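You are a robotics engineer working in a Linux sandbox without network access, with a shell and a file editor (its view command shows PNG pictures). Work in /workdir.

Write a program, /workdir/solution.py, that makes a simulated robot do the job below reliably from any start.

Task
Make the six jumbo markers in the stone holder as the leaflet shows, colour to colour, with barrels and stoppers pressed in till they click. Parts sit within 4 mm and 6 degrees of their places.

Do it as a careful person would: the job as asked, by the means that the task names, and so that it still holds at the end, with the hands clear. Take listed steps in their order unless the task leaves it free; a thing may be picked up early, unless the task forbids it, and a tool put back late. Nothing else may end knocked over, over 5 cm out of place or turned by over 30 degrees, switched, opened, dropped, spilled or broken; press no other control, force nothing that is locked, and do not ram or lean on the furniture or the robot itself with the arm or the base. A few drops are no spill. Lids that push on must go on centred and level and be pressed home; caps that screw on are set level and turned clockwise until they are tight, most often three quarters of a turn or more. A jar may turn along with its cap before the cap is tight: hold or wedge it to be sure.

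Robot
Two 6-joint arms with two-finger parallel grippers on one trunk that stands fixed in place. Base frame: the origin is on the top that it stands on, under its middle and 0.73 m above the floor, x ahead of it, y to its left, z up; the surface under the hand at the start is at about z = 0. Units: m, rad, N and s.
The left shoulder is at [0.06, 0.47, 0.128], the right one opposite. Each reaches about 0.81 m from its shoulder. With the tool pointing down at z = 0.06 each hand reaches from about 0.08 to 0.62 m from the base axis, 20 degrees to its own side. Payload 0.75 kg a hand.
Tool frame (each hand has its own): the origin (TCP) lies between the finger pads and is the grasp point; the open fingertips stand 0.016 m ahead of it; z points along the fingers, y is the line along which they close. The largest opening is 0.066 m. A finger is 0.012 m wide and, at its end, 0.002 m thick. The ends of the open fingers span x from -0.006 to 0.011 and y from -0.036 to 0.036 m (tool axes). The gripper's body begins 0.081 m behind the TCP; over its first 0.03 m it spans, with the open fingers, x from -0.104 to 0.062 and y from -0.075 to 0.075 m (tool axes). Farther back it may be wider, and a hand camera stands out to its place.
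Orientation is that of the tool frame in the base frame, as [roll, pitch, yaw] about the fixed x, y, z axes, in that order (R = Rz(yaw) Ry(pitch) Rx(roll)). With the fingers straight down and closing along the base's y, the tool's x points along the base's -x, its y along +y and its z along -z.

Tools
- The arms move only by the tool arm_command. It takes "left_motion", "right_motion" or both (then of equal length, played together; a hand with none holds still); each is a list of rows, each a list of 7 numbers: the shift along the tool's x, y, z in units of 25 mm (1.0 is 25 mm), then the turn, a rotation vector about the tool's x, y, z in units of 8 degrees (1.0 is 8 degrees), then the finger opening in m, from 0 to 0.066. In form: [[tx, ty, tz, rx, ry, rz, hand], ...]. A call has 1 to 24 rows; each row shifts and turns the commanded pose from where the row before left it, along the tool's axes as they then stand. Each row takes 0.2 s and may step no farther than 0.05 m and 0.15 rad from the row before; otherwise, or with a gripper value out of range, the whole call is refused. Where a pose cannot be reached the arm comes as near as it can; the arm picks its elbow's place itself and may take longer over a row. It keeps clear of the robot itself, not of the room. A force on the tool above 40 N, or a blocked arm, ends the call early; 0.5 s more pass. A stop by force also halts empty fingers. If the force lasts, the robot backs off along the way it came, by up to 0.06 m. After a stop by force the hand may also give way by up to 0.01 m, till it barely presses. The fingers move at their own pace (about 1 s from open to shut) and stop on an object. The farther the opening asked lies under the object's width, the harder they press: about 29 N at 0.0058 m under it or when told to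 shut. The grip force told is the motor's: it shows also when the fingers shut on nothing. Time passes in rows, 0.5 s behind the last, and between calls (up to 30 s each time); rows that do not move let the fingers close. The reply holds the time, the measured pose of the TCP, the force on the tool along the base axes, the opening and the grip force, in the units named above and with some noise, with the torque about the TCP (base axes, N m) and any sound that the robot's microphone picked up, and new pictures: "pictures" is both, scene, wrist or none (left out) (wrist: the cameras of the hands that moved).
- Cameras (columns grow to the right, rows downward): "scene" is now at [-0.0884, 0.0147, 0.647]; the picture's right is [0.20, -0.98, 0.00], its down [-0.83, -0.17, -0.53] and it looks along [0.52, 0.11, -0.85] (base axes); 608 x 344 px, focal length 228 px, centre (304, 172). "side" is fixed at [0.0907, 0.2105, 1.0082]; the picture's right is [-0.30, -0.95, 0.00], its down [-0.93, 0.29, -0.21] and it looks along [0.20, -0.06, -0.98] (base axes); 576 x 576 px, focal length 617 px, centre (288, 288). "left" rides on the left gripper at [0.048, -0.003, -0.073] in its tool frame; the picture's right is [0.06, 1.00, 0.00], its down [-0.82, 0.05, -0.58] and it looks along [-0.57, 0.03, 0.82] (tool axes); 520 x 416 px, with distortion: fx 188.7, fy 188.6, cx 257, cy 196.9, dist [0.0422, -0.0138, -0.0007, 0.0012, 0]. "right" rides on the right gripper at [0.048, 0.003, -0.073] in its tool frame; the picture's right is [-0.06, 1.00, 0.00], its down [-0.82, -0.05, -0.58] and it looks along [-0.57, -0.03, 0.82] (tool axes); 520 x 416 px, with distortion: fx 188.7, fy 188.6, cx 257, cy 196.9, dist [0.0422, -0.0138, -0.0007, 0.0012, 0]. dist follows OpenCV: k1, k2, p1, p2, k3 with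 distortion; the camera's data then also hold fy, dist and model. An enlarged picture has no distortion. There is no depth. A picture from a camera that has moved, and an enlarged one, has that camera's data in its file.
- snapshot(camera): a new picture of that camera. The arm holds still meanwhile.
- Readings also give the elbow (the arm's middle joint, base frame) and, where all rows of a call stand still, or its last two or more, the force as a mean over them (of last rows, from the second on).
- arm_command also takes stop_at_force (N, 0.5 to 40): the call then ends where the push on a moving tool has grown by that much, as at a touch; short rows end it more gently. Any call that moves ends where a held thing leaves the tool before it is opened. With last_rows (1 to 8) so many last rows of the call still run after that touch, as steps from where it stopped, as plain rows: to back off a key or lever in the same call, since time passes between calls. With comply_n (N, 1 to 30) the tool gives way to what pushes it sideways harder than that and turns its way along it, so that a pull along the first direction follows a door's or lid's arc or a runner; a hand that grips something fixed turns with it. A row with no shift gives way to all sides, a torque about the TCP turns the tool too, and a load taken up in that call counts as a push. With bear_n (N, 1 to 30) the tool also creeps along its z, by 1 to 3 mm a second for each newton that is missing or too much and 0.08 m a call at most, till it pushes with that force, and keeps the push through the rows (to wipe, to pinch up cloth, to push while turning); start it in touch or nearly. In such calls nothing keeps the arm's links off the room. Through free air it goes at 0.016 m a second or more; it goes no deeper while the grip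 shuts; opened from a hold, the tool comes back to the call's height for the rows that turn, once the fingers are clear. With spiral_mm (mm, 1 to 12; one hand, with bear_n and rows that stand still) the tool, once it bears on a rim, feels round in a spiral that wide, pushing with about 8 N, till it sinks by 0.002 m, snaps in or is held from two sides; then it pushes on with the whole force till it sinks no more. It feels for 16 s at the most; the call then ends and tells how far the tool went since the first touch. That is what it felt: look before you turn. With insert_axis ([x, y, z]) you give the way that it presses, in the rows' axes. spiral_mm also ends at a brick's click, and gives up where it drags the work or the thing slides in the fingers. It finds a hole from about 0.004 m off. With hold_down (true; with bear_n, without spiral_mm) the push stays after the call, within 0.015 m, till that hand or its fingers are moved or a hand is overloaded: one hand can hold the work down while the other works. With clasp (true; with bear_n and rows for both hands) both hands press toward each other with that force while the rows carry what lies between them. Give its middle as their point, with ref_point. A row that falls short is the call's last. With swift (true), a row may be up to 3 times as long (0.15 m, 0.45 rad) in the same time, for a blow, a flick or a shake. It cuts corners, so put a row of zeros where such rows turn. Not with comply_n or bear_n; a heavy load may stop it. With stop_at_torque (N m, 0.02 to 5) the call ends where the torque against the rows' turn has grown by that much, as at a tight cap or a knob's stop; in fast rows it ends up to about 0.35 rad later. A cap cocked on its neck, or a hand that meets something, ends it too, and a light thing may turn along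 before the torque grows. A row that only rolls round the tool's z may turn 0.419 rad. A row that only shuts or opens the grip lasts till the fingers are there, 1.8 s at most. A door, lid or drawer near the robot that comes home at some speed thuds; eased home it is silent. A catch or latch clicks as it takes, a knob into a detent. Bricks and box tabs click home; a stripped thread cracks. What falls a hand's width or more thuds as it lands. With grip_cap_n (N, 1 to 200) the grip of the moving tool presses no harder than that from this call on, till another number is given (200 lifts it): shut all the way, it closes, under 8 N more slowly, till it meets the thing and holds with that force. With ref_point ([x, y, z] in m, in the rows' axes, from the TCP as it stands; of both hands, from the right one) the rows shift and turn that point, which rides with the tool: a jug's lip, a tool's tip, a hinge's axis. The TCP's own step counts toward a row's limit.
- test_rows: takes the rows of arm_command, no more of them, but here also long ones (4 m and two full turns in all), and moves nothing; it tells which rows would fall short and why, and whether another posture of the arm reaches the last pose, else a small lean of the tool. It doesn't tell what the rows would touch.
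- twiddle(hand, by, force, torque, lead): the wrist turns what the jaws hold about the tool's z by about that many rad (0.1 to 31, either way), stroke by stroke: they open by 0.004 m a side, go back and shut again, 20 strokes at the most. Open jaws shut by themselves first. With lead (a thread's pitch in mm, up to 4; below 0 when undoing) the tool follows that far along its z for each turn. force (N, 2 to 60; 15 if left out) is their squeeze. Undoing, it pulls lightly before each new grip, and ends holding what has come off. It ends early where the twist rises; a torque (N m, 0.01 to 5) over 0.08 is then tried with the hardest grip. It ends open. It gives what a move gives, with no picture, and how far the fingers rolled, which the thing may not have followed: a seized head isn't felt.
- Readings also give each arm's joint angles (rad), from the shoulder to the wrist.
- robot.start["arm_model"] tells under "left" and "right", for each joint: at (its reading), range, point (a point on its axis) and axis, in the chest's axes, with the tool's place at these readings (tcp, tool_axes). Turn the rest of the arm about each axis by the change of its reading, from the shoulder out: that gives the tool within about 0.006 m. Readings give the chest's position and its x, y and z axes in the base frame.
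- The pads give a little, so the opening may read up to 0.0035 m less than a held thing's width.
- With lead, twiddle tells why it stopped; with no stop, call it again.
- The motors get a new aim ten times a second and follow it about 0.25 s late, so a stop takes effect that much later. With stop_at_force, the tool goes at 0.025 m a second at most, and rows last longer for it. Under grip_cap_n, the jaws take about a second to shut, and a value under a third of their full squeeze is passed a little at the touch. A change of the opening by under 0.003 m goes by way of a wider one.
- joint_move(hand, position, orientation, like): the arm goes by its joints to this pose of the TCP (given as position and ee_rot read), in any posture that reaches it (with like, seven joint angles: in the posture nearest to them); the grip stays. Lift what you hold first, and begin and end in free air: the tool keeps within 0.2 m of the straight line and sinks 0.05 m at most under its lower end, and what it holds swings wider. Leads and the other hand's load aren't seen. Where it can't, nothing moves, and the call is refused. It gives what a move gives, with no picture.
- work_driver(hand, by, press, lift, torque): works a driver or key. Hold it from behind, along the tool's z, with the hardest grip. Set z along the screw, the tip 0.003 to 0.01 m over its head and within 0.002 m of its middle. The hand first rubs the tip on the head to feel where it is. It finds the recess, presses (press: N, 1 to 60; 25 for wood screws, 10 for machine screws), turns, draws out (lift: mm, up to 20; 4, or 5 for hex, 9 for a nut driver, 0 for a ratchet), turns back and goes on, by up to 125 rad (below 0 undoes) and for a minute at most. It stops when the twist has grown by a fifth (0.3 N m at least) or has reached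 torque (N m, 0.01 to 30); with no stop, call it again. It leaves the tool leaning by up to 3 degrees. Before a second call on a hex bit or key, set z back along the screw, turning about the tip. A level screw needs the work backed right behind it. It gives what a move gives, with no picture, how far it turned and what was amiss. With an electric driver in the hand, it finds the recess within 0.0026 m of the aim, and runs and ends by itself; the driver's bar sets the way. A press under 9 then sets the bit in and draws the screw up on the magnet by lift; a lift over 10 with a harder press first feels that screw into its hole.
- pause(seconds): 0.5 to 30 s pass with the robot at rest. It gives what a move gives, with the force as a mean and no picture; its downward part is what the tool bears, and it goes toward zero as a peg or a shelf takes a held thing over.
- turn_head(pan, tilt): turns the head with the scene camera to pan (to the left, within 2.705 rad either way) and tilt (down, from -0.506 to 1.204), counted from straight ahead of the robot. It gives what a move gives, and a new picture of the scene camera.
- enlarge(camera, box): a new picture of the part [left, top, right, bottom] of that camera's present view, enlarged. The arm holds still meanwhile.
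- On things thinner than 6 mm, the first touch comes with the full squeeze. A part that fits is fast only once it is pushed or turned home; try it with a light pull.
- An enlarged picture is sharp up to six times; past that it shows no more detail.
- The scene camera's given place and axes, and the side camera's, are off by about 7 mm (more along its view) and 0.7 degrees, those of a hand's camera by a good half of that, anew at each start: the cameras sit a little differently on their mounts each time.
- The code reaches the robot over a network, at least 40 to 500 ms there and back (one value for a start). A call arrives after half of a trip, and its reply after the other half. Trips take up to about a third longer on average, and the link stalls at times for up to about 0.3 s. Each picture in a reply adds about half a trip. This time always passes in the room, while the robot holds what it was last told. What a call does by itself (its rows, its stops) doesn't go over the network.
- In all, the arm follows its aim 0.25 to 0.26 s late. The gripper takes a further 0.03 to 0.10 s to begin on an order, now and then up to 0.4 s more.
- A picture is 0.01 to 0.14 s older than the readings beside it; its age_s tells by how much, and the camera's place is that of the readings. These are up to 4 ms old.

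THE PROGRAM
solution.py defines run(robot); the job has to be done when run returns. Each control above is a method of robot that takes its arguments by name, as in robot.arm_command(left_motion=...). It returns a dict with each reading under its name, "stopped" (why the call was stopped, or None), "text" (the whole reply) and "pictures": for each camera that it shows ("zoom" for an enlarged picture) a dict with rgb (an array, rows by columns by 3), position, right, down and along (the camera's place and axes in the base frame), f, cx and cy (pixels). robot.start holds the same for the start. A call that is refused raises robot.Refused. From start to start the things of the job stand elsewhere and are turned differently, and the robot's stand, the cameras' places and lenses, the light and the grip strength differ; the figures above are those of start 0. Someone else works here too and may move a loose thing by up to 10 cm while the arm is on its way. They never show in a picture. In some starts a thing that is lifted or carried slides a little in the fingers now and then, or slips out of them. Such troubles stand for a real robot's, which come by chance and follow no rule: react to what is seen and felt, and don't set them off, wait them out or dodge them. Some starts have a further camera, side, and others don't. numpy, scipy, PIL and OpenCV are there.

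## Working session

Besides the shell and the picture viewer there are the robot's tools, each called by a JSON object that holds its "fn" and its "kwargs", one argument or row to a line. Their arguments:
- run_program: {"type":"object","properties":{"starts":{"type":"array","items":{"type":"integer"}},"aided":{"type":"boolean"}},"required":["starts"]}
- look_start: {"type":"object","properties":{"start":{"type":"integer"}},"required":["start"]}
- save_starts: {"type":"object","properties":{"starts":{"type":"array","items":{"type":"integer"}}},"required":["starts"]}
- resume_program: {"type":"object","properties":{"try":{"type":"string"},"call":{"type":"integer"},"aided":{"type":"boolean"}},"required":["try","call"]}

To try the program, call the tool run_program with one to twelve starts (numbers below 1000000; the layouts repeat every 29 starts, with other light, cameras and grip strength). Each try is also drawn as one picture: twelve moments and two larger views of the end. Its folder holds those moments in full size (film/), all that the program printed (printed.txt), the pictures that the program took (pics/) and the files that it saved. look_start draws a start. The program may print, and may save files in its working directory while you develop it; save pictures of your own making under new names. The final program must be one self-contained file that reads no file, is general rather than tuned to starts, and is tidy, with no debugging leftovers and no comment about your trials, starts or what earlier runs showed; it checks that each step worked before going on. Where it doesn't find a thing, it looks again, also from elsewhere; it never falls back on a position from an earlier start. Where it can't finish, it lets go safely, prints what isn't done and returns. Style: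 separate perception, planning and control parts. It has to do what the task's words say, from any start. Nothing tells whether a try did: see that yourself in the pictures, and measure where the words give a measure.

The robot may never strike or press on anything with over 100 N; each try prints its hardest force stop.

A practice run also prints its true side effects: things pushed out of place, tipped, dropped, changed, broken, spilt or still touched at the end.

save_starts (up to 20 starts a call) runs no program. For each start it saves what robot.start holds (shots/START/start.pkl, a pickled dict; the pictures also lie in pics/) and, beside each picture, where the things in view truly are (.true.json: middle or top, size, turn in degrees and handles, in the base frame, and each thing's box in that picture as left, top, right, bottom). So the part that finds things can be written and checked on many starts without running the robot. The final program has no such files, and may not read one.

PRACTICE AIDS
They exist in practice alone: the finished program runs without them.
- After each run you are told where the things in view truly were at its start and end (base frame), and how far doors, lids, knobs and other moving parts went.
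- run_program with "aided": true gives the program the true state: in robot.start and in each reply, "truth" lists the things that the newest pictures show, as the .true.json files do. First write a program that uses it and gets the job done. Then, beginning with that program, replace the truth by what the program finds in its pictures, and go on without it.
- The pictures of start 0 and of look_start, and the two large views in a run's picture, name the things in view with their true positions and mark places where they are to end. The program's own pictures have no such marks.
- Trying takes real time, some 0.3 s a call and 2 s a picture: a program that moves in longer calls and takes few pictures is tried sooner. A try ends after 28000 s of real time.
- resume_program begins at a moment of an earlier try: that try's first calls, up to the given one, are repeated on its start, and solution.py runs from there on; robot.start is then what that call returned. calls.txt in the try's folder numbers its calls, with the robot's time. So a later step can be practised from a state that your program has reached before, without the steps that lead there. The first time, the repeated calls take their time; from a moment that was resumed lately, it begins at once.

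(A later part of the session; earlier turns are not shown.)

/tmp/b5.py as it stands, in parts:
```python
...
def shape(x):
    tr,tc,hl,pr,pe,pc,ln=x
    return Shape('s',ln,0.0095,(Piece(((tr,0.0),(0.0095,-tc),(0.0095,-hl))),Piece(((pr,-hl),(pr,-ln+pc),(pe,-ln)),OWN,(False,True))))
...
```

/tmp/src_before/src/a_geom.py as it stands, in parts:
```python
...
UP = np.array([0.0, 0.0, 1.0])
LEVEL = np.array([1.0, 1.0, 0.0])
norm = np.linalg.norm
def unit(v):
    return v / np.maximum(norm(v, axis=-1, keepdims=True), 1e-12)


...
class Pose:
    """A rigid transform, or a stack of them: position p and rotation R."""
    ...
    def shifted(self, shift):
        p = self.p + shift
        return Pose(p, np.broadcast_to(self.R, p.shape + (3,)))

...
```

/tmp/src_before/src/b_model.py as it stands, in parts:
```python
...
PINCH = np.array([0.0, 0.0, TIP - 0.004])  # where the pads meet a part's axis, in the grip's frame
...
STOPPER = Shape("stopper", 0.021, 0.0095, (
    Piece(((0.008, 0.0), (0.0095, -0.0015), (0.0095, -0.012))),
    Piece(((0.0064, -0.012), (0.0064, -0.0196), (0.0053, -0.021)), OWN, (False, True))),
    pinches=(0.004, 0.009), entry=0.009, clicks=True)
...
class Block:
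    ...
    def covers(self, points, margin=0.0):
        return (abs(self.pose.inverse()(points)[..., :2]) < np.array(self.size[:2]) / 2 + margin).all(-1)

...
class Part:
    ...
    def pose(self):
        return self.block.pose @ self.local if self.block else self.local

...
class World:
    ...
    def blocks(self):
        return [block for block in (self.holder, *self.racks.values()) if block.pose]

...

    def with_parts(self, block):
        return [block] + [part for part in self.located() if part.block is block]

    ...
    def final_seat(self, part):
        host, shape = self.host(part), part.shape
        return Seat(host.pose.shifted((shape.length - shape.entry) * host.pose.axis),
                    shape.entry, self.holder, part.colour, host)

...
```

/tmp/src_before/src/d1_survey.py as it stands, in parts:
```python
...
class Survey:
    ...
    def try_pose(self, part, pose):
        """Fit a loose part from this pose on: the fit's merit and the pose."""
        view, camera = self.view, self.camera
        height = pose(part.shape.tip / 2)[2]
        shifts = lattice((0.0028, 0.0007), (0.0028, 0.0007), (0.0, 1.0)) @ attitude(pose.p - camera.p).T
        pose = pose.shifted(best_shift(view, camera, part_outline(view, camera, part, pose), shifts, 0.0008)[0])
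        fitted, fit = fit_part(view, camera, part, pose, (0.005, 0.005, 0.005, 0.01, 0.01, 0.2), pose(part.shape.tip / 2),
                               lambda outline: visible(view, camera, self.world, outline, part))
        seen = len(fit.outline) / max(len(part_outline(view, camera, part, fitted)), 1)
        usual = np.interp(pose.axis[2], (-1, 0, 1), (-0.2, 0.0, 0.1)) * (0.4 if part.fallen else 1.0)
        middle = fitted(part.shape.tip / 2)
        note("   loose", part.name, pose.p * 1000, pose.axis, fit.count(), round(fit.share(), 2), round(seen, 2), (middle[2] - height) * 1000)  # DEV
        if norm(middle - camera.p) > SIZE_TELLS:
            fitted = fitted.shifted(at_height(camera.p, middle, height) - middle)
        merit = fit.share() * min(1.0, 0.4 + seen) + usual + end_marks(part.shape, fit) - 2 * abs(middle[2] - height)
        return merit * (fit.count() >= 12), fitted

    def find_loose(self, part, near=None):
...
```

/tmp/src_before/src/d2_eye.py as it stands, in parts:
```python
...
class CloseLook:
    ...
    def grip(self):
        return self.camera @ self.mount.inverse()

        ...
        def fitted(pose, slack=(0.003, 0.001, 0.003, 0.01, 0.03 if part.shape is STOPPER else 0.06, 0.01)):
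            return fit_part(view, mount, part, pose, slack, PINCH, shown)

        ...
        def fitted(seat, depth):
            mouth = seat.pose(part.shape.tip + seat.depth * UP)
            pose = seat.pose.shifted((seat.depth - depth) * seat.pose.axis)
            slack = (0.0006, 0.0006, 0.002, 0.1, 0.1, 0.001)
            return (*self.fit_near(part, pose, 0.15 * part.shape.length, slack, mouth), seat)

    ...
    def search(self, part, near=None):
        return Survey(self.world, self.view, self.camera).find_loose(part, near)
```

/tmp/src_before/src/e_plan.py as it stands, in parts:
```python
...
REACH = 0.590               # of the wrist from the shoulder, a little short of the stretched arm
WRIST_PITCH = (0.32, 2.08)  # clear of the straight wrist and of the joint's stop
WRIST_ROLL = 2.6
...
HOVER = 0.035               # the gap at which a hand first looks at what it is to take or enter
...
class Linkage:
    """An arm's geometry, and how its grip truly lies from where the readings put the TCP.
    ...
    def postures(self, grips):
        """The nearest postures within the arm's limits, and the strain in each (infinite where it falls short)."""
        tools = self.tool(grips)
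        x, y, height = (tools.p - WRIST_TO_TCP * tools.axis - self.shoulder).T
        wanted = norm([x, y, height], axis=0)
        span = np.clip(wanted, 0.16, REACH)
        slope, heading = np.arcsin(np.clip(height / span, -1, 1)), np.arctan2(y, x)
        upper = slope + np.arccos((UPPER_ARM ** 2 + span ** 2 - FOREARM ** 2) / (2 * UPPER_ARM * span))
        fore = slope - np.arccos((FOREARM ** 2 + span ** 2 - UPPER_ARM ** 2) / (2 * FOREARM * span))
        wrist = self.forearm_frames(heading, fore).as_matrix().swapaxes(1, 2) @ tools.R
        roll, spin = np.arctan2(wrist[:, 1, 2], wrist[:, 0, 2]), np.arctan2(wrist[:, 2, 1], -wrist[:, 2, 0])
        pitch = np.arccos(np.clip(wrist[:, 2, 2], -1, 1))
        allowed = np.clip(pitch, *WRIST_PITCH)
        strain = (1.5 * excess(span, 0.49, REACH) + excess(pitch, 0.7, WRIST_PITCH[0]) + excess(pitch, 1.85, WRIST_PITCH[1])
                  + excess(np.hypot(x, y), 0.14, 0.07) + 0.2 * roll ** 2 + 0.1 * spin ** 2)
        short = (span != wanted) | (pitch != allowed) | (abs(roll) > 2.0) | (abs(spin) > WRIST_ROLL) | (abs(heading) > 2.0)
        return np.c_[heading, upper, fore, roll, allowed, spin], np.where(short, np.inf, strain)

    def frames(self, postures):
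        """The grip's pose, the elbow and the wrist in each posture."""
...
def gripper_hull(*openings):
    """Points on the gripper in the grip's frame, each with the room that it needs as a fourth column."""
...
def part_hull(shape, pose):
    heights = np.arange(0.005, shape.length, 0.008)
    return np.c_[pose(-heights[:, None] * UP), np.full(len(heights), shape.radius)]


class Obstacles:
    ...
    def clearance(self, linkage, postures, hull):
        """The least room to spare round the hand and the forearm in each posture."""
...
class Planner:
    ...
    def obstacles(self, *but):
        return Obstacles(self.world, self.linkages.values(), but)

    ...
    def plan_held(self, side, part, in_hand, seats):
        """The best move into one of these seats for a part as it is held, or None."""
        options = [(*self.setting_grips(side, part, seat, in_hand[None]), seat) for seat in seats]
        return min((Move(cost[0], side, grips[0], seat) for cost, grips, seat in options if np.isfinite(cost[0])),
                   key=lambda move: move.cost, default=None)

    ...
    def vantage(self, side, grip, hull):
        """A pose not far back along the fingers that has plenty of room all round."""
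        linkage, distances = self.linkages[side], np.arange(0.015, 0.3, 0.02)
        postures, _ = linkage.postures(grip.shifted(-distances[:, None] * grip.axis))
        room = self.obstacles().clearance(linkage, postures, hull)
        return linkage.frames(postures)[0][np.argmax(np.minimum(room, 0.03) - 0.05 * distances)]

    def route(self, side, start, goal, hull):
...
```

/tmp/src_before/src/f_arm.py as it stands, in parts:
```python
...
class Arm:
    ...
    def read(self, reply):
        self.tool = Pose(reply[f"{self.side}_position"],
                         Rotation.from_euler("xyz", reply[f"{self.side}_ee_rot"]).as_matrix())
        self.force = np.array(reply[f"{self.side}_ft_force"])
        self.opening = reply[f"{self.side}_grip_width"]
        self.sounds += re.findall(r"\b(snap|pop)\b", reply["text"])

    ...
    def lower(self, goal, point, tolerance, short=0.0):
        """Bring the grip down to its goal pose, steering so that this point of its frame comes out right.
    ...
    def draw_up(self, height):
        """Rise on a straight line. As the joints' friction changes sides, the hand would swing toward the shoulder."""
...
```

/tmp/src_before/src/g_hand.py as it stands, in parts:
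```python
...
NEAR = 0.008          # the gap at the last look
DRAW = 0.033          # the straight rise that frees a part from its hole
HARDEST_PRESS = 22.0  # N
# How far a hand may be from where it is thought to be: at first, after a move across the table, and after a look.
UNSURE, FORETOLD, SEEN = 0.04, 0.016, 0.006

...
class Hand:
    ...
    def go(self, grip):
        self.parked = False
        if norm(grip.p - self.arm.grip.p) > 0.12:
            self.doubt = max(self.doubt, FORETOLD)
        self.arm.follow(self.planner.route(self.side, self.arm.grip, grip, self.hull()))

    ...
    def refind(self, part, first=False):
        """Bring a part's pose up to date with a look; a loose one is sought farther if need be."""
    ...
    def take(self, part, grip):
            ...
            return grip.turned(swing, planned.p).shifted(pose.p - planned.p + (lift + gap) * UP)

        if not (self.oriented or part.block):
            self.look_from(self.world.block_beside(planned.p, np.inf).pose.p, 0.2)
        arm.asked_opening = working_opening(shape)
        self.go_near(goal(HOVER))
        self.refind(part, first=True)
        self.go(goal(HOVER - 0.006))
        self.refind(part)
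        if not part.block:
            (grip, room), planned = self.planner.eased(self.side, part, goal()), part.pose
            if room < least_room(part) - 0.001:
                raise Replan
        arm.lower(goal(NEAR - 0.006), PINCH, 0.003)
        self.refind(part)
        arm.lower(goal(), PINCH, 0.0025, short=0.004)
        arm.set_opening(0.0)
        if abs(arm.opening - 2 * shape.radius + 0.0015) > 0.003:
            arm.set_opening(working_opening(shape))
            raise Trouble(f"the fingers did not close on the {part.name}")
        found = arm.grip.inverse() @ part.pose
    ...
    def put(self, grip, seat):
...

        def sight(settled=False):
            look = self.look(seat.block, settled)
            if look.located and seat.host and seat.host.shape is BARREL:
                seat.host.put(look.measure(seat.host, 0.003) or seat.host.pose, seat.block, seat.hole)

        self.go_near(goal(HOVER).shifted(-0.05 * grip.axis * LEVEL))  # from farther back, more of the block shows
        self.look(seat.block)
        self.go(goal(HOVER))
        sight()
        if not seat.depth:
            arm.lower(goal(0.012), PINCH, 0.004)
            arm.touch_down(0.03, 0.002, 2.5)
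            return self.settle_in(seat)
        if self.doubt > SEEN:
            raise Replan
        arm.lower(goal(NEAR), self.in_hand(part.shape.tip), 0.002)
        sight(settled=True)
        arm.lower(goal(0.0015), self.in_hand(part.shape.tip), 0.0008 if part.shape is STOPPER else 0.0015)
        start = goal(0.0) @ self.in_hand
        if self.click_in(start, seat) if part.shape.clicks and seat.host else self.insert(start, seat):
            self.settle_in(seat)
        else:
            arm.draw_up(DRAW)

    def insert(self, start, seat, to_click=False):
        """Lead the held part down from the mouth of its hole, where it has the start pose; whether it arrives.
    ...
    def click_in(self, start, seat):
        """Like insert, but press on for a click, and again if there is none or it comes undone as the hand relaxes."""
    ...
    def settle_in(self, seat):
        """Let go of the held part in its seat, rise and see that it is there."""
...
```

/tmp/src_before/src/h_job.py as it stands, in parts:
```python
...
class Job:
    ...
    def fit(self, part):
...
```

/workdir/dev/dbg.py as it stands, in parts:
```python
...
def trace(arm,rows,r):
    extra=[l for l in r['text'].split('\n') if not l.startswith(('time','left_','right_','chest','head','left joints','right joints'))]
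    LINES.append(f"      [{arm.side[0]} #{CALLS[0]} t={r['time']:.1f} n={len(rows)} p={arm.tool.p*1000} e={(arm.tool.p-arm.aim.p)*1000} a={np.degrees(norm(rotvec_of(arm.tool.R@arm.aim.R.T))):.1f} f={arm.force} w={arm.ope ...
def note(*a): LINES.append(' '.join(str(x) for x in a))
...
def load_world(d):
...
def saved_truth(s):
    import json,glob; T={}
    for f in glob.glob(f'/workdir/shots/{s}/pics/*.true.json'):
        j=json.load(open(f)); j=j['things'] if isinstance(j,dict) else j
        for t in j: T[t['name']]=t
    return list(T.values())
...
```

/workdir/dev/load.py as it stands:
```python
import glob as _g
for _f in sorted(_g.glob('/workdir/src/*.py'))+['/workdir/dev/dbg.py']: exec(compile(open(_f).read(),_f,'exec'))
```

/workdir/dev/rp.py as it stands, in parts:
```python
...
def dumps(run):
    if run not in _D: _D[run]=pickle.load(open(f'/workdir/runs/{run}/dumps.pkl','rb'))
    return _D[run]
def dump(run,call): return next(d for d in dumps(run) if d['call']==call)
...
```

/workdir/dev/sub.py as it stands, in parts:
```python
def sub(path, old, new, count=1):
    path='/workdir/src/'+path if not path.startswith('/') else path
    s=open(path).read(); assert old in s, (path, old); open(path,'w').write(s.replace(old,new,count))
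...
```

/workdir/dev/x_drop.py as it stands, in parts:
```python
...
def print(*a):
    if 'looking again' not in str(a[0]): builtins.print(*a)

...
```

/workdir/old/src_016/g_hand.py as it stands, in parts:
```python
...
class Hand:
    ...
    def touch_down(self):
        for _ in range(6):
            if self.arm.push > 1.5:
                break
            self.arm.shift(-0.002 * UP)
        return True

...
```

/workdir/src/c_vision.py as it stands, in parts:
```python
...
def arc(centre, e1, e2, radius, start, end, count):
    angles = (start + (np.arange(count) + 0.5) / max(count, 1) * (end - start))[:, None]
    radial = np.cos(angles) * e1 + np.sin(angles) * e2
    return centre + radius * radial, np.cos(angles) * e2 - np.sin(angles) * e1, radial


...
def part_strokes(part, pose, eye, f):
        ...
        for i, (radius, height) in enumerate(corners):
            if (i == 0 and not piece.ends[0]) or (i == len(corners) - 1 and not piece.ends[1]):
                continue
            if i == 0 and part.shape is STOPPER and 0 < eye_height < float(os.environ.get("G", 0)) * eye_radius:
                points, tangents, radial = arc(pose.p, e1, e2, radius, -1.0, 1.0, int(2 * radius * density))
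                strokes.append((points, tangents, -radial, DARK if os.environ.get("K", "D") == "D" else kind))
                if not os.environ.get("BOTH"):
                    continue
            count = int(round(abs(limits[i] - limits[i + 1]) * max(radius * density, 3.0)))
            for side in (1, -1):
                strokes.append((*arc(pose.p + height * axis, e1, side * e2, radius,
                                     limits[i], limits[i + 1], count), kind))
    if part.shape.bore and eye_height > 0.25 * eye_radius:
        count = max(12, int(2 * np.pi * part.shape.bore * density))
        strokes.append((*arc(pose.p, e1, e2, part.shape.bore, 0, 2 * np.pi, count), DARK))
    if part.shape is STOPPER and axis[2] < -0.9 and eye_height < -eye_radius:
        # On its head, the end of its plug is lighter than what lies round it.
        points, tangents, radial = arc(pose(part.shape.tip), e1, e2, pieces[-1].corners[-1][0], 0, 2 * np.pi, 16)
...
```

View /tmp/see.png

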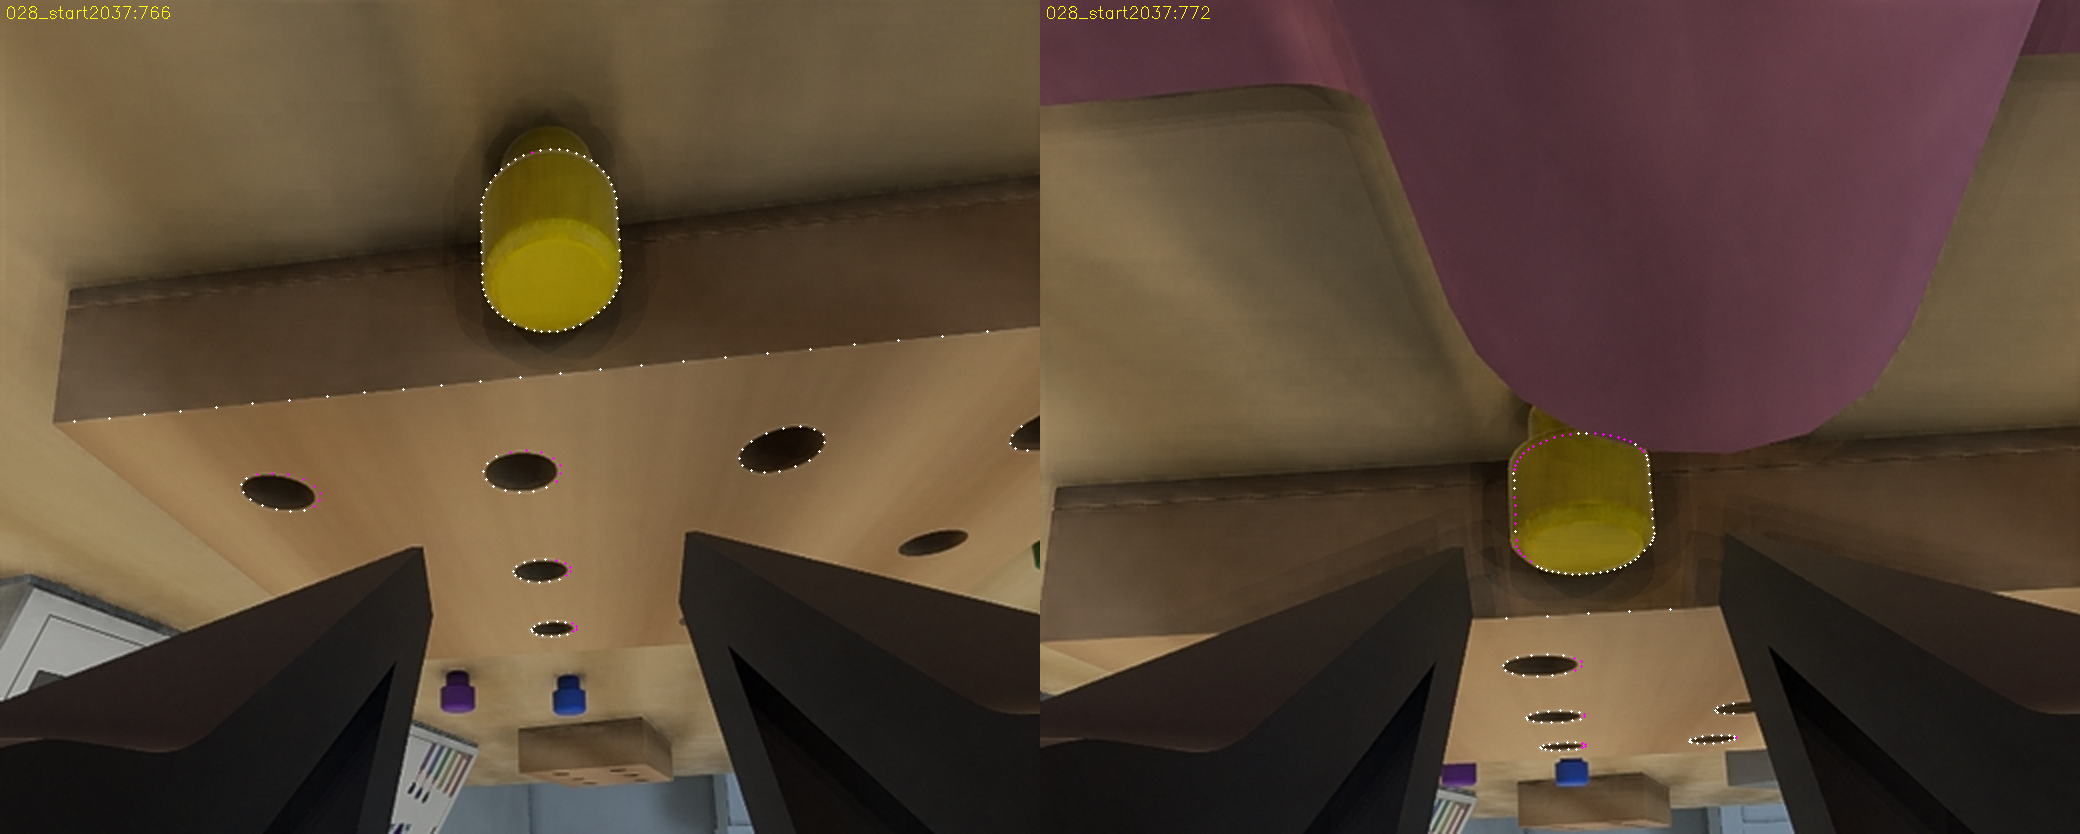

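```bash
cd /workdir; export OMP_NUM_THREADS=1 OPENBLAS_NUM_THREADS=1; ls shots; python3 - <<'E'
exec(open('dev/load.py').read())
import os
for s in sorted(os.listdir('shots'),key=int):
    T=saved_truth(s)
    st=[t for t in T if 'stopper' in t['name']]
    o=[t for t in T if not any(k in t['name'] for k in('stopper','barrel','core','holder','cap','leaflet'))]
    print(s,[(t['name'],np.round(t.get('centre',t.get('top')),2).tolist(),np.round(t['size'],3).tolist(),round(min([norm(np.array(t.get('centre',t.get('top'))[:2])-u['centre'][:2]) for u in st],default=9),2)) for t in o])
E
```

```text
0
1
10
11
12
13
14
15
16
17
18
19
2
20
21
22
23
24
25
26
27
28
29
3
30
31
32
33
34
35
36
37
38
39
4
5
6
7
8
9
0 []
1 []
2 []
3 []
4 []
5 []
6 []
7 []
8 []
9 []
10 []
11 []
12 []
13 []
14 []
15 []
16 []
17 []
18 []
19 []
20 []
21 []
22 []
23 []
24 []
25 []
26 []
27 []
28 []
29 []
30 []
31 []
32 []
33 []
34 []
35 []
36 []
37 []
38 []
39 []
```

View /workdir/runs/028_start2037/film.png

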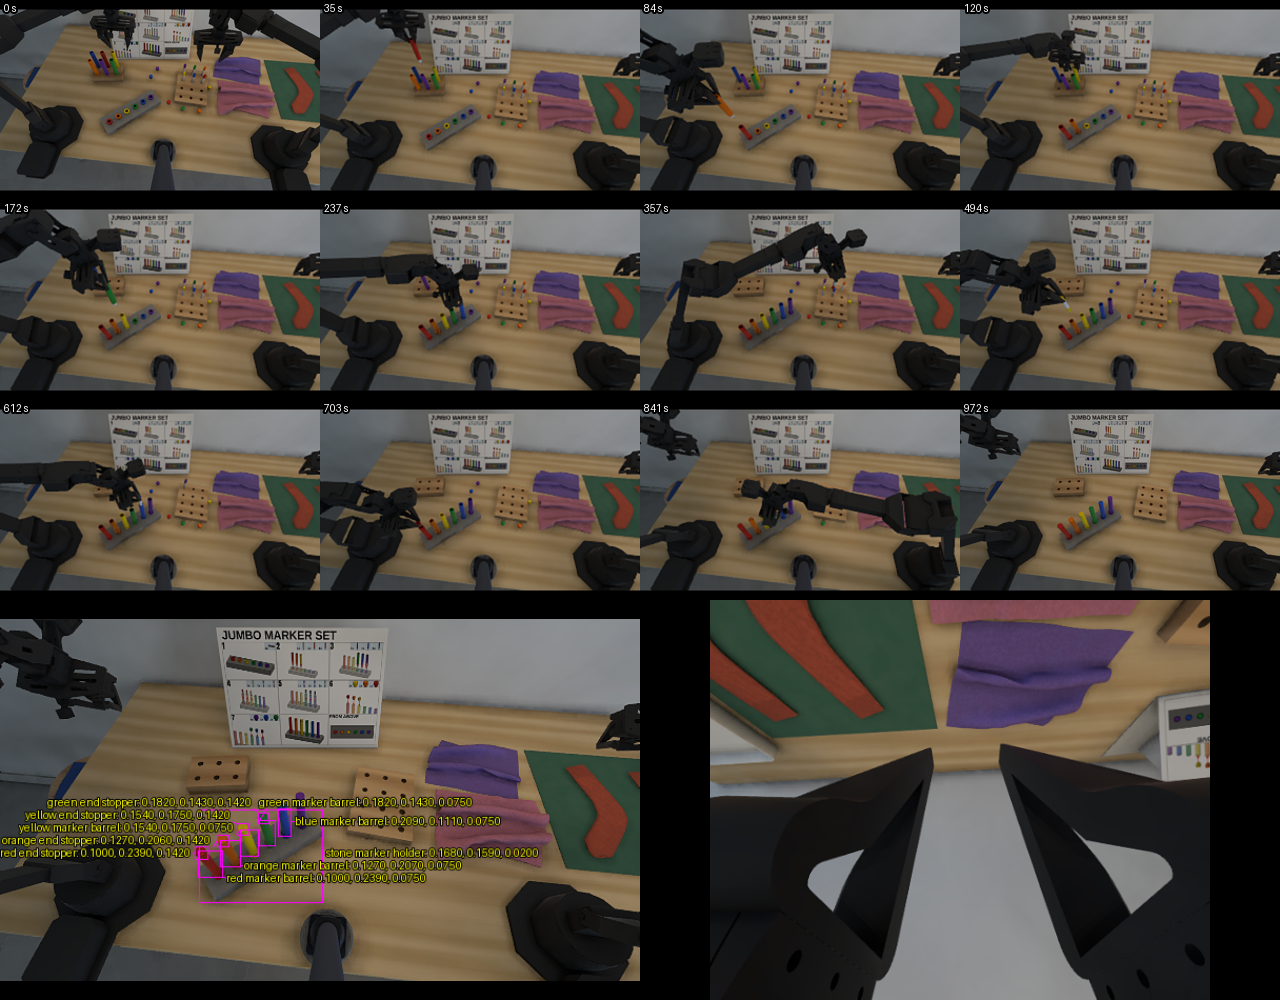

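```bash
cd /workdir; export OMP_NUM_THREADS=1 OPENBLAS_NUM_THREADS=1; cp /tmp/src_before/c_vision.py src/c_vision.py; cat > /tmp/r.py <<'E'
exec(open('/workdir/dev/rp.py').read())
run='028_start2046'
d=dump(run,610); w=load_world(d['world'])
dl=next(x for x in dumps(run) if x.get('side')=='left')
L={'left':Linkage(dl['shoulder']),'right':Linkage(d['shoulder'])}; lk=L['right']; lk.offset=d['offset']; lk.grip_in_tool=Pose(*d['git'])
P=Planner(w,L); part=w.named[d['held']]; ih=Pose(*d['in_hand'])
mv=P.plan_held('right',part,ih,[w.final_seat(part)]); print(mv.cost,mv.grip.p,mv.grip.axis)
goal=mv.grip.shifted((0.009+HOVER)*UP); start=Pose(*d['grip'])
hull=np.vstack([gripper_hull(0.0175),part_hull(STOPPER,ih)]); ob=P.obstacles()
print('start',start.p,lk.postures(start[None]),'goal',lk.postures(goal[None]))
dist=np.arange(0.015,0.3,0.02); g=goal.shifted(-0.05*goal.axis*LEVEL)
print('vantage room',ob.clearance(lk,lk.postures(g.shifted(-dist[:,None]*g.axis))[0],hull)*1000)
for extra in np.arange(0.0, 0.2, 0.025):
    height = max(start.p[2], goal.p[2]) + extra
    up, down = (lk.postures(end.shifted(np.linspace(0.0, height - end.p[2], 2 + int((height - end.p[2]) / 0.03))[:, None] * UP))[0] for end in (start, goal))
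    legs = [up, np.linspace(up[-1], down[-1], 2 + int(abs(up[-1] - down[-1]).max() / 0.07)), down[::-1]]
    postures = np.vstack(legs); places = lk.frames(postures)[0].p
    aside = np.minimum(*(norm((places - end.p) * LEVEL, axis=1) for end in (start, goal)))
    cl=ob.clearance(lk, postures, hull); spare = cl - np.minimum(aside, 0.025)
    spare[aside<=0.002]=1; i=spare.argmin()
    print(round(extra,3),round(spare[i]*1000,1),round(cl[i]*1000,1),i,len(up),len(postures),places[i],lk.frames(up[-1:])[2][0]-lk.shoulder)
E
python3 /tmp/r.py; grep -c "out of reach" runs/02[2-8]*/trace.txt | grep -v ':0'; for r in runs/02[5-8]*; do grep -o 'p=\[[^]]*\]' $r/trace.txt | tr -d 'p=[]' | awk -v r=$r '$3>m{m=$3} END{printf "%s ", m}'; done
```

```text
0.5761556900050406 [0.11 0.14 0.16] [ 0.01  0.55 -0.84]
start [ 0.11 -0.05  0.44] (array([[ 1.39,  1.28,  0.69,  0.06,  1.76, -0.14]]), array([1.2])) goal (array([[ 1.44,  0.85,  0.03,  0.05,  1.1 , -0.13]]), array([0.64]))
vantage room [ -9.09 -15.96 -20.55 -21.89 -21.9  -21.73 -21.59 -21.39 -20.7  -16.64 -10.14  -2.11   6.85  16.38  26.28]
0.0 -57.5 -32.5 6 2 15 [0.09 0.01 0.42] [0.06 0.31 0.48]
0.025 -58.9 -33.9 6 2 14 [0.1  0.02 0.41] [0.05 0.29 0.51]
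0.05 -58.3 -33.3 8 3 16 [0.1  0.02 0.41] [0.05 0.25 0.53]
0.075 -58.1 -33.1 10 4 18 [0.1  0.03 0.4 ] [0.03 0.19 0.56]
0.1 -57.8 -32.8 12 5 20 [0.1  0.03 0.4 ] [0.02 0.08 0.58]
0.125 -57.5 -32.5 14 6 22 [0.1  0.03 0.4 ] [0.   0.   0.59]
0.15 -57.4 -32.4 16 7 24 [0.1  0.03 0.4 ] [0.   0.   0.59]
0.175 -58.9 -33.9 16 7 24 [0.1  0.02 0.41] [0.   0.   0.59]
runs/028_start2046/trace.txt:6
429.1 366. 436.3 288. 339.5 349.9 473.3 309.2 292.5 314.4 288. 502.9 406.6 372.5 473.2 408.3 396.5 323.6 316.1 310.3 392.1 329.2 309.7 496.1 314.5 290. 317.7 331.8 393.2 463.3 468.4 489.5 496.1 310. 586.1 430.8 293.8 324.4 318.5 318.2 
```

```bash
cd /workdir; export OMP_NUM_THREADS=1 OPENBLAS_NUM_THREADS=1; diff -r src /tmp/src_before; python3 - <<'E'
exec(open('dev/sub.py').read())
sub('c_vision.py','''            count = int(round(abs(limits[i] - limits[i + 1]) * max(radius * density, 3.0)))
''','''            if i == 0 and part.shape is STOPPER and 0 < eye_height < 0.3 * eye_radius:
                # Seen so flat, its top is lost in sheen, and the paint ends at the near edge.
                points, tangents, radial = arc(pose.p, e1, e2, radius, -1.0, 1.0, int(2 * radius * density))
                strokes.append((points, tangents, -radial, kind))
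                continue
            count = int(round(abs(limits[i] - limits[i + 1]) * max(radius * density, 3.0)))
''')
sub('d1_survey.py','''        return merit * (fit.count() >= 12), fitted
''','''        return merit * (fit.count() >= 12 and not self.world.within_block(fitted(part.shape.tip / 2))), fitted
''')
sub('b_model.py','''    def with_parts(self, block):
''','''    def within_block(self, point):
        return any(block.covers(point) and point[2] < block.size[2] for block in self.blocks())

    def with_parts(self, block):
''')
sub('e_plan.py','''WRIST_PITCH = (0.32, 2.08) ''','''WRIST_HEIGHT = 0.52         # over the shoulder, short of where the arm stands straight up
WRIST_PITCH = (0.32, 2.08) ''')
sub('e_plan.py','''        slope, heading = np.arcsin(np.clip(height / span, -1, 1)), np.arctan2(y, x)
''','''        slope, heading = np.arcsin(np.clip(np.minimum(height, WRIST_HEIGHT) / span, -1, 1)), np.arctan2(y, x)
''')
sub('e_plan.py','''        short = (span != wanted) | (pitch != allowed) | (abs(roll) > 2.0) | (abs(spin) > WRIST_ROLL) | (abs(heading) > 2.0)
''','''        short = ((span != wanted) | (height > WRIST_HEIGHT) | (pitch != allowed)
                 | (abs(roll) > 2.0) | (abs(spin) > WRIST_ROLL) | (abs(heading) > 2.0))
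''')
sub('e_plan.py','''        """A pose not far back along the fingers that has plenty of room all round."""
''','''        """A pose not far back along the fingers, and not beyond a narrows, that has plenty of room all round."""
''')
sub('e_plan.py','''        room = self.obstacles().clearance(linkage, postures, hull)
        return linkage''','''        room = self.obstacles().clearance(linkage, postures, hull)
        room[np.minimum.accumulate(room) < room[0] - 0.005] = -1.0
        return linkage''')
sub('g_hand.py','''        self.refind(part)
        arm.lower(goal(), PINCH, 0.0025, short=0.004)
''','''        self.refind(part)
        if norm((goal()(PINCH) - arm.grip(PINCH)) * LEVEL) > 0.009:
            raise Replan
        arm.lower(goal(), PINCH, 0.0025, short=0.004)
''')
sub('g_hand.py','''        self.go(goal(HOVER))
        sight()
        if not seat.depth:
            arm.lower(goal(0.012), PINCH, 0.004)
            arm.touch_down(0.03, 0.002, 2.5)
            return self.settle_in(seat)
        if self.doubt > SEEN:
            raise Replan
        arm.lower(goal(NEAR), self.in_hand(part.shape.tip), 0.002)
        sight(settled=True)
        arm.lower(goal(0.0015), self.in_hand(part.shape.tip), 0.0008 if part.shape is STOPPER else 0.0015)
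        start = goal(0.0) @ self.in_hand
        if self.click_in(start, seat) if part.shape.clicks and seat.host else self.insert(start, seat):
            self.settle_in(seat)
        else:
            arm.draw_up(DRAW)
''','''        for feeler in FEELERS:
            self.go(goal(HOVER))
            sight()
            if not seat.depth:
                arm.lower(goal(0.012), PINCH, 0.004)
                arm.touch_down(0.03, 0.002, 2.5)
                return self.settle_in(seat)
            if self.doubt > SEEN:
                raise Replan
            aside = feeler * unit(np.cross(grip.R[:, 1], UP))
            arm.lower(goal(NEAR).shifted(aside), self.in_hand(part.shape.tip), 0.002)
            sight(settled=True)
            arm.lower(goal(0.0015).shifted(aside), self.in_hand(part.shape.tip), 0.0008 if part.shape is STOPPER else 0.0015)
            start = goal(0.0).shifted(aside) @ self.in_hand
            if self.click_in(start, seat) if part.shape.clicks and seat.host else self.insert(start, seat):
                return self.settle_in(seat)
            note("REPLAN put feeler", feeler)  # DEV
            arm.draw_up(DRAW)
''')
sub('g_hand.py','''HARDEST_PRESS = 22.0  # N
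''','''HARDEST_PRESS = 22.0  # N
FEELERS = (0.0, -0.0016, 0.0016)  # a picture tells distance least well, so a hole is felt for along the line of sight
''')
E
python3 dev/heldbench.py -200 200 | awk '{bad=0; for(i=6;i<=NF;i+=4) if($i+0<0.78) bad=1; if(bad||/mean/) print}'
python3 - <<'E'
# corrections at the last look before a take
import os,re,numpy as np
V=[]
for run in sorted(os.listdir('runs')):
    if run[:3] not in('027','028','025'): continue
    L=open(f'runs/{run}/trace.txt').read().split('\n')
    for i,l in enumerate(L):
        if l.startswith('  took'):
            j=max(k for k in range(i) if L[k].startswith('  LOOK'))
            P=lambda s:np.array(re.search(r'p=\[([^\]]*)\]',s).group(1).split(),float)
            a=P(next(L[k] for k in range(j,0,-1) if ' p=[' in L[k])); b=P(next(L[k] for k in range(i,0,-1) if ' p=[' in L[k]))
            V.append((np.hypot(*(a-b)[:2]),run,l[:24],L[j]))
V.sort(reverse=True); print(len(V)); [print(v) for v in V[:10]]
E
```

```text
diff -r src/a_geom.py /tmp/src_before/a_geom.py
6d5
< import re
50,54d48
< 
< 
< def at_height(eye, point, height):
<     """The point on the same line of sight at another height."""
<     return eye + (point - eye) * (height - eye[2]) / (point[2] - eye[2])
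diff -r src/b_model.py /tmp/src_before/b_model.py
36c36
<     clicks: bool = False
---
>     clicks: int = 0          # if it clicks in: how many clicks its marker has then given
47c47
<     bore=0.0069, pinches=(0.016, 0.055, 0.08), entry=0.030, clicks=True)
---
>     bore=0.0069, pinches=(0.016, 0.055, 0.08), entry=0.030, clicks=1)
49,51c49,51
<     Piece(((0.0047, 0.0), (0.0061, -0.0016), (0.0061, -0.022))),
<     Piece(((0.0063, -0.022), (0.0063, -0.063)), PALE, (False, True)),
<     Piece(((0.0061, -0.063), (0.0061, -0.0834), (0.0047, -0.085)))),
---
>     Piece(((0.0045, 0.0), (0.0059, -0.0016), (0.0059, -0.022))),
>     Piece(((0.0061, -0.022), (0.0061, -0.063)), PALE, (False, True)),
>     Piece(((0.0059, -0.063), (0.0059, -0.0834), (0.0045, -0.085)))),
56c56
<     pinches=(0.004, 0.009), entry=0.009, clicks=True)
---
>     pinches=(0.005,), entry=0.009, clicks=2)
97d96
<     clicked: bool = False
101,102c100
<     failed_takes: tuple = ()
<     failed_puts: tuple = ()
---
>     failed_moves: tuple = ()
153,156d150
< def middle_height(shape, axis):
<     return shape.length / 2 if abs(axis[2]) > 0.5 else shape.radius
< 
< 
159c153,154
<     return Pose(spot + middle_height(shape, axis) * UP + shape.length / 2 * axis, attitude(axis))
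---
>     height = shape.length / 2 if abs(axis[2]) > 0.5 else shape.radius
>     return Pose(spot + height * UP + shape.length / 2 * axis, attitude(axis))
197,202d191
< 
<     def resting_height(self, shape, pose):
<         """The height nearest to its own at which a loose part's middle can rest: over the table or over a block."""
<         middle = pose(shape.tip / 2)
<         levels = [0.0] + [level for block in self.blocks() if block.covers(middle) for level in (block.size[2], block.rim)]
<         return min((level + middle_height(shape, pose.axis) for level in levels), key=lambda height: abs(height - middle[2]))
diff -r src/d1_survey.py /tmp/src_before/d1_survey.py
33,38d32
< def end_marks(shape, fit):
<     """The merit of what tells a part's ends apart: a barrel's nib, or the light end of a stopper's plug."""
<     pale, dark = ((fit.matched & (fit.outline.kinds == kind)).sum() for kind in (PALE, DARK))
<     return {BARREL: min(0.01 * pale, 0.1), CORE: 0.0, STOPPER: np.clip(0.06 * (dark - 5), 0.0, 0.4)}[shape]
< 
< 
62a57,61
>     def at_height(self, point, height):
>         """The point on the same line of sight at another height."""
>         eye = self.camera.p
>         return eye + (point - eye) * (height - eye[2]) / (point[2] - eye[2])
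> 
106c105
<         block.pose = on_table(*at_height(self.camera.p, moved(middle), middle[2])[:2], (moved @ pose).yaw)
---
>         block.pose = on_table(*self.at_height(moved(middle), middle[2])[:2], (moved @ pose).yaw)
172c171
<                     above = at_height(self.camera.p, point, point[2] + height)
---
>                     above = self.at_height(point, point[2] + height)
196a196
>         nib = min(0.1, 0.01 * (fit.matched & (fit.outline.kinds == PALE)).sum()) * (part.shape is BARREL)  # tells its ends apart
200,202c200,201
<             fitted = fitted.shifted(at_height(camera.p, middle, height) - middle)
<         merit = fit.share() * min(1.0, 0.4 + seen) + usual + end_marks(part.shape, fit) - 2 * abs(middle[2] - height)
<         return merit * (fit.count() >= 12), fitted
---
>             fitted = fitted.shifted(self.at_height(middle, height) - middle)
>         return (fit.share() * min(1.0, 0.4 + seen) + usual + nib - 2 * abs(middle[2] - height)) * (fit.count() >= 12), fitted
diff -r src/d2_eye.py /tmp/src_before/d2_eye.py
101,109d100
<     def rested(self, shape, pose):
<         """A small loose part's pose, moved along the line of sight toward the height at which it would rest.
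< 
<         With sheen on its edges, its size in the picture tells only roughly how far off it is.
<         """
<         middle, rest = pose(shape.tip / 2), self.world.resting_height(shape, pose)
<         height = rest + np.interp(middle[2] - rest, (-0.005, 0.008, 0.02, 1.0), (-0.0022, 0.0036, 0.02, 1.0))
<         return pose.shifted(at_height(self.camera.p, middle, height) - middle)
< 
diff -r src/e_plan.py /tmp/src_before/e_plan.py
213c213
<     def best_grips(self, side, part, pose, in_hand, rise, host, failed, asides=(0.0,)):
---
>     def best_grips(self, side, part, pose, in_hand, rise, host=None, shunned=(), asides=(0.0,)):
217c217
<         It may keep aside by any of these distances along its x. Grips like those of the failed moves cost more.
---
>         It may keep aside by any of these distances along its x. Grips like the shunned ones cost more.
226,227c226,227
<         for move in failed:
<             cost += 2.0 * (move.side == side) * np.exp(-(norm(grips.R - move.grip.R, axis=(1, 2)) / 0.6) ** 2)
---
>         for other in shunned:
>             cost += 2.0 * np.exp(-(norm(grips.R - other.R, axis=(1, 2)) / 0.6) ** 2)
248c248
<     def setting_grips(self, side, part, seat, in_hand):
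---
>     def setting_grips(self, side, part, seat, in_hand, shunned=()):
250,251c250
<         failed = [move for move in part.failed_puts[1:] if norm(move.seat.pose.p - seat.pose.p) < 0.02]  # one miss is chance
<         cost, grips = self.best_grips(side, part, seat.pose, in_hand, seat.depth + HOVER, seat.host, failed)
---
>         cost, grips = self.best_grips(side, part, seat.pose, in_hand, seat.depth + HOVER, seat.host, shunned)
258,259d256
<             if part.shape is STOPPER:  # fingertips that reach past its head would meet the barrel before the click
<                 cost += 6 * excess(pinch_of(in_hand), 0.005, 0.008)
286c283,284
<         taking = {side: self.best_grips(side, part, part.pose, ways, rise, host, part.failed_takes, asides) for side in sides}
---
>         shunned = {side: [move.grip for move in part.failed_moves if move.side == side] for side in sides}
>         taking = {side: self.best_grips(side, part, part.pose, ways, rise, host, shunned[side], asides) for side in sides}
318c316
<     def plan_held(self, side, part, in_hand, seats):
---
>     def plan_held(self, side, part, in_hand, seats, shunned=()):
320c318
<         options = [(*self.setting_grips(side, part, seat, in_hand[None]), seat) for seat in seats]
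---
>         options = [(*self.setting_grips(side, part, seat, in_hand[None], shunned), seat) for seat in seats]
diff -r src/f_arm.py /tmp/src_before/f_arm.py
23c23
<         self.sounds = []      # heard lately: a snap as a part clicks in, a pop as it comes undone
---
>         self.clicks = 0       # those that were heard, less those that were heard to come undone
34,38c34
<         self.sounds += re.findall(r"\b(snap|pop)\b", reply["text"])
< 
<     @property
<     def clicked(self):
<         return self.sounds[-1:] == ["snap"]
---
>         self.clicks += reply["text"].count("snap") - reply["text"].count("pop")
91c87
<     def lower(self, goal, point, tolerance, short=0.0):
---
>     def lower(self, goal, point, tolerance):
95c91
<         mended by rising and coming down again. A touch may end the way so far short of the goal.
---
>         mended by rising and coming down again.
98c94
<             forces, lead = [], self.lead()
---
>             forces = []
106d101
<                 lead = self.lead() if self.push < 1.0 else lead
110,112c105
<                     if not short or (self.grip(point) - goal(point))[2] > short:
<                         raise Trouble(f"the {self.side} hand met something on its way down")
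<                     return self.relax(lead)
---
>                     raise Trouble(f"the {self.side} hand met something on its way down")
diff -r src/g_hand.py /tmp/src_before/g_hand.py
23d22
<         self.tries = 0         # at setting the held part down
36,37d34
<         if norm(grip.p - self.arm.grip.p) > 0.12:
<             self.doubt = max(self.doubt, FORETOLD)
113,114d109
<         if part.shape is STOPPER and not part.block:
<             pose = look.rested(part.shape, pose)
148c143
<         arm.lower(goal(), PINCH, 0.0025, short=0.004)
---
>         arm.lower(goal(), PINCH, 0.0025)
154c149
<         self.held, self.in_hand, self.tries = part, Pose(found.p * (1, 0, 1), attitude(unit(found.axis * (1, 0, 1)))), 0
---
>         self.held, self.in_hand = part, Pose(found.p * (1, 0, 1), attitude(unit(found.axis * (1, 0, 1))))
166d160
<         arm.sounds, part.clicked = [], False
205c199
<         arm, shape = self.arm, self.held.shape
---
>         arm, shape, clicks = self.arm, self.held.shape, self.arm.clicks
213c207
<             if arm.clicked or arm.push > allowed or depth > seat.depth + (0.008 if to_click else -0.003):
---
>             if arm.clicks > clicks or arm.push > allowed or depth > seat.depth + (0.008 if to_click else -0.003):
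221c215
<         arrived = arm.clicked or depth > seat.depth - 0.004
---
>         arrived = arm.clicks > clicks or depth > seat.depth - 0.004
226a221
>         clicks = self.arm.clicks
230c225
<             if self.arm.clicked:
---
>             if self.arm.clicks > clicks:
diff -r src/h_job.py /tmp/src_before/h_job.py
17c17,18
<         self.surveyed = False  # whether the last survey can still be trusted
---
>         self.surveyed = False             # whether the last survey can still be trusted
>         self.clicks = [0] * len(COLOURS)  # for each marker: those that were heard and have not come undone
65,66c66,67
<     def heed_sounds(self, part):
<         """A barrel or stopper in its seat is only fitted if the last thing heard of it was its click."""
---
>     def count_clicks(self, part):
>         """Count what was heard toward a part's marker. A barrel or stopper in its seat is only fitted with its click."""
68,69c69,70
<             if hand.arm.sounds:
<                 part.clicked, hand.arm.sounds = hand.arm.clicked, []
---
>             self.clicks[part.colour] += hand.arm.clicks
>             hand.arm.clicks = 0
71,72c72,73
<             part.fitted = part.clicked
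<             note("CLICKS", part.name, part.fitted)  # DEV
---
>             part.fitted = self.clicks[part.colour] >= part.shape.clicks
>             note("CLICKS", part.name, self.clicks, part.fitted)  # DEV
90c91
<             part.failed_takes += (move,)
---
>             part.failed_moves += (move,)
95,99c96,99
<         """Bring the held part into a seat, or if that keeps failing, set it down somewhere."""
<         part = hand.held
<         while hand.held and hand.tries < 7:
<             hand.tries += 1
<             move = self.planner.plan_held(hand.side, part, hand.in_hand, [seat]) if seat and hand.tries <= 4 else None
---
>         """Bring the held part into a seat, or if that fails, set it down somewhere."""
>         part, shunned = hand.held, []
>         for attempt in range(7):
>             move = self.planner.plan_held(hand.side, part, hand.in_hand, [seat], shunned) if seat and attempt < 4 else None
102c102
<                     move = move or self.planner.plan_held(hand.side, part, hand.in_hand, seats)
---
>                     move = move or self.planner.plan_held(hand.side, part, hand.in_hand, seats, shunned)
106,115c106,113
<             try:
<                 with suppress(Replan):
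<                     hand.put(move.grip, move.seat)
<             finally:
<                 if hand.held:
<                     note("REPLAN put")  # DEV
<                     part.failed_puts += (move,)
<         if hand.held:
<             hand.lay_down()
<             self.surveyed = False
---
>             with suppress(Replan):
>                 hand.put(move.grip, move.seat)
>             if not hand.held:
>                 return
>             note("REPLAN put")  # DEV
>             shunned += [move.grip] * (attempt > 0)
>         hand.lay_down()
>         self.surveyed = False
153c151
<             self.heed_sounds(part)
---
>             self.count_clicks(part)
Only in /tmp/src_before: src
0282039 644 or r 42 0.77 -0.5 42 | 0.84 -0.2 42
0282040 784 bl l 18 0.76 +4.1 11 | 0.79 +0.9 22
0282044 832 bl l 49 0.77 -1.9 47 | 0.77 -2.3 46 | 0.75 -2.4 46 | 0.80 -1.7 48 | 0.79 -0.3 47 | 0.77 -0.4 48 | 0.81 -0.4 48 | 0.81 -0.4 47
0282044 1274 pu l 26 0.76 +0.5 26 | 0.96 -0.3 28
0282045 749 re l 24 0.83 -0.5 28 | 0.69 -2.8 26
0282046 681 or r 33 0.84 +0.5 35 | 0.75 +1.1 35
0282054 864 bl l 55 0.75 -1.4 54 | 0.82 -1.8 54
0282061 651 or r 35 0.64 +1.3 36 | 0.79 +2.2 35
84 mean [-0.19 -0.43  1.93  0.9 ] std [0.59 1.8  1.6  0.06] maxabs [3.29 5.99 4.76 0.98] minshare 0.69
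737
(np.float64(7.340980860893198), '028_start2054', '  took green stopper [-2', '  LOOK #777 right span 0.006')
(np.float64(6.881860213634097), '028_start2048', '  took red stopper [-1.8', '  LOOK #593 right span 0.006')
(np.float64(6.122091146005598), '025_start2010', '  took blue stopper [-2.', '  LOOK #803 right span 0.006')
(np.float64(6.008327554319921), '027_start2033', '  took orange stopper [-', '  LOOK #683 right span 0.006')
(np.float64(5.8591808301160855), '025_start2023', '  took green stopper [-0', '  LOOK #1082 right span 0.006')
(np.float64(5.730619512757767), '025_start2017', '  took orange stopper [-', '  LOOK #674 right span 0.006')
(np.float64(5.445181356024801), '027_start2028', '  took green stopper [-0', '  LOOK #819 left span 0.006')
(np.float64(5.235456045083365), '025_start2011', '  took purple stopper [-', '  LOOK #814 left span 0.006')
(np.float64(5.186520991955978), '028_start2048', '  took orange stopper [-', '  LOOK #645 left span 0.006')
(np.float64(4.964876634922571), '025_start2013', '  took orange stopper [-', '  LOOK #666 right span 0.006')
```

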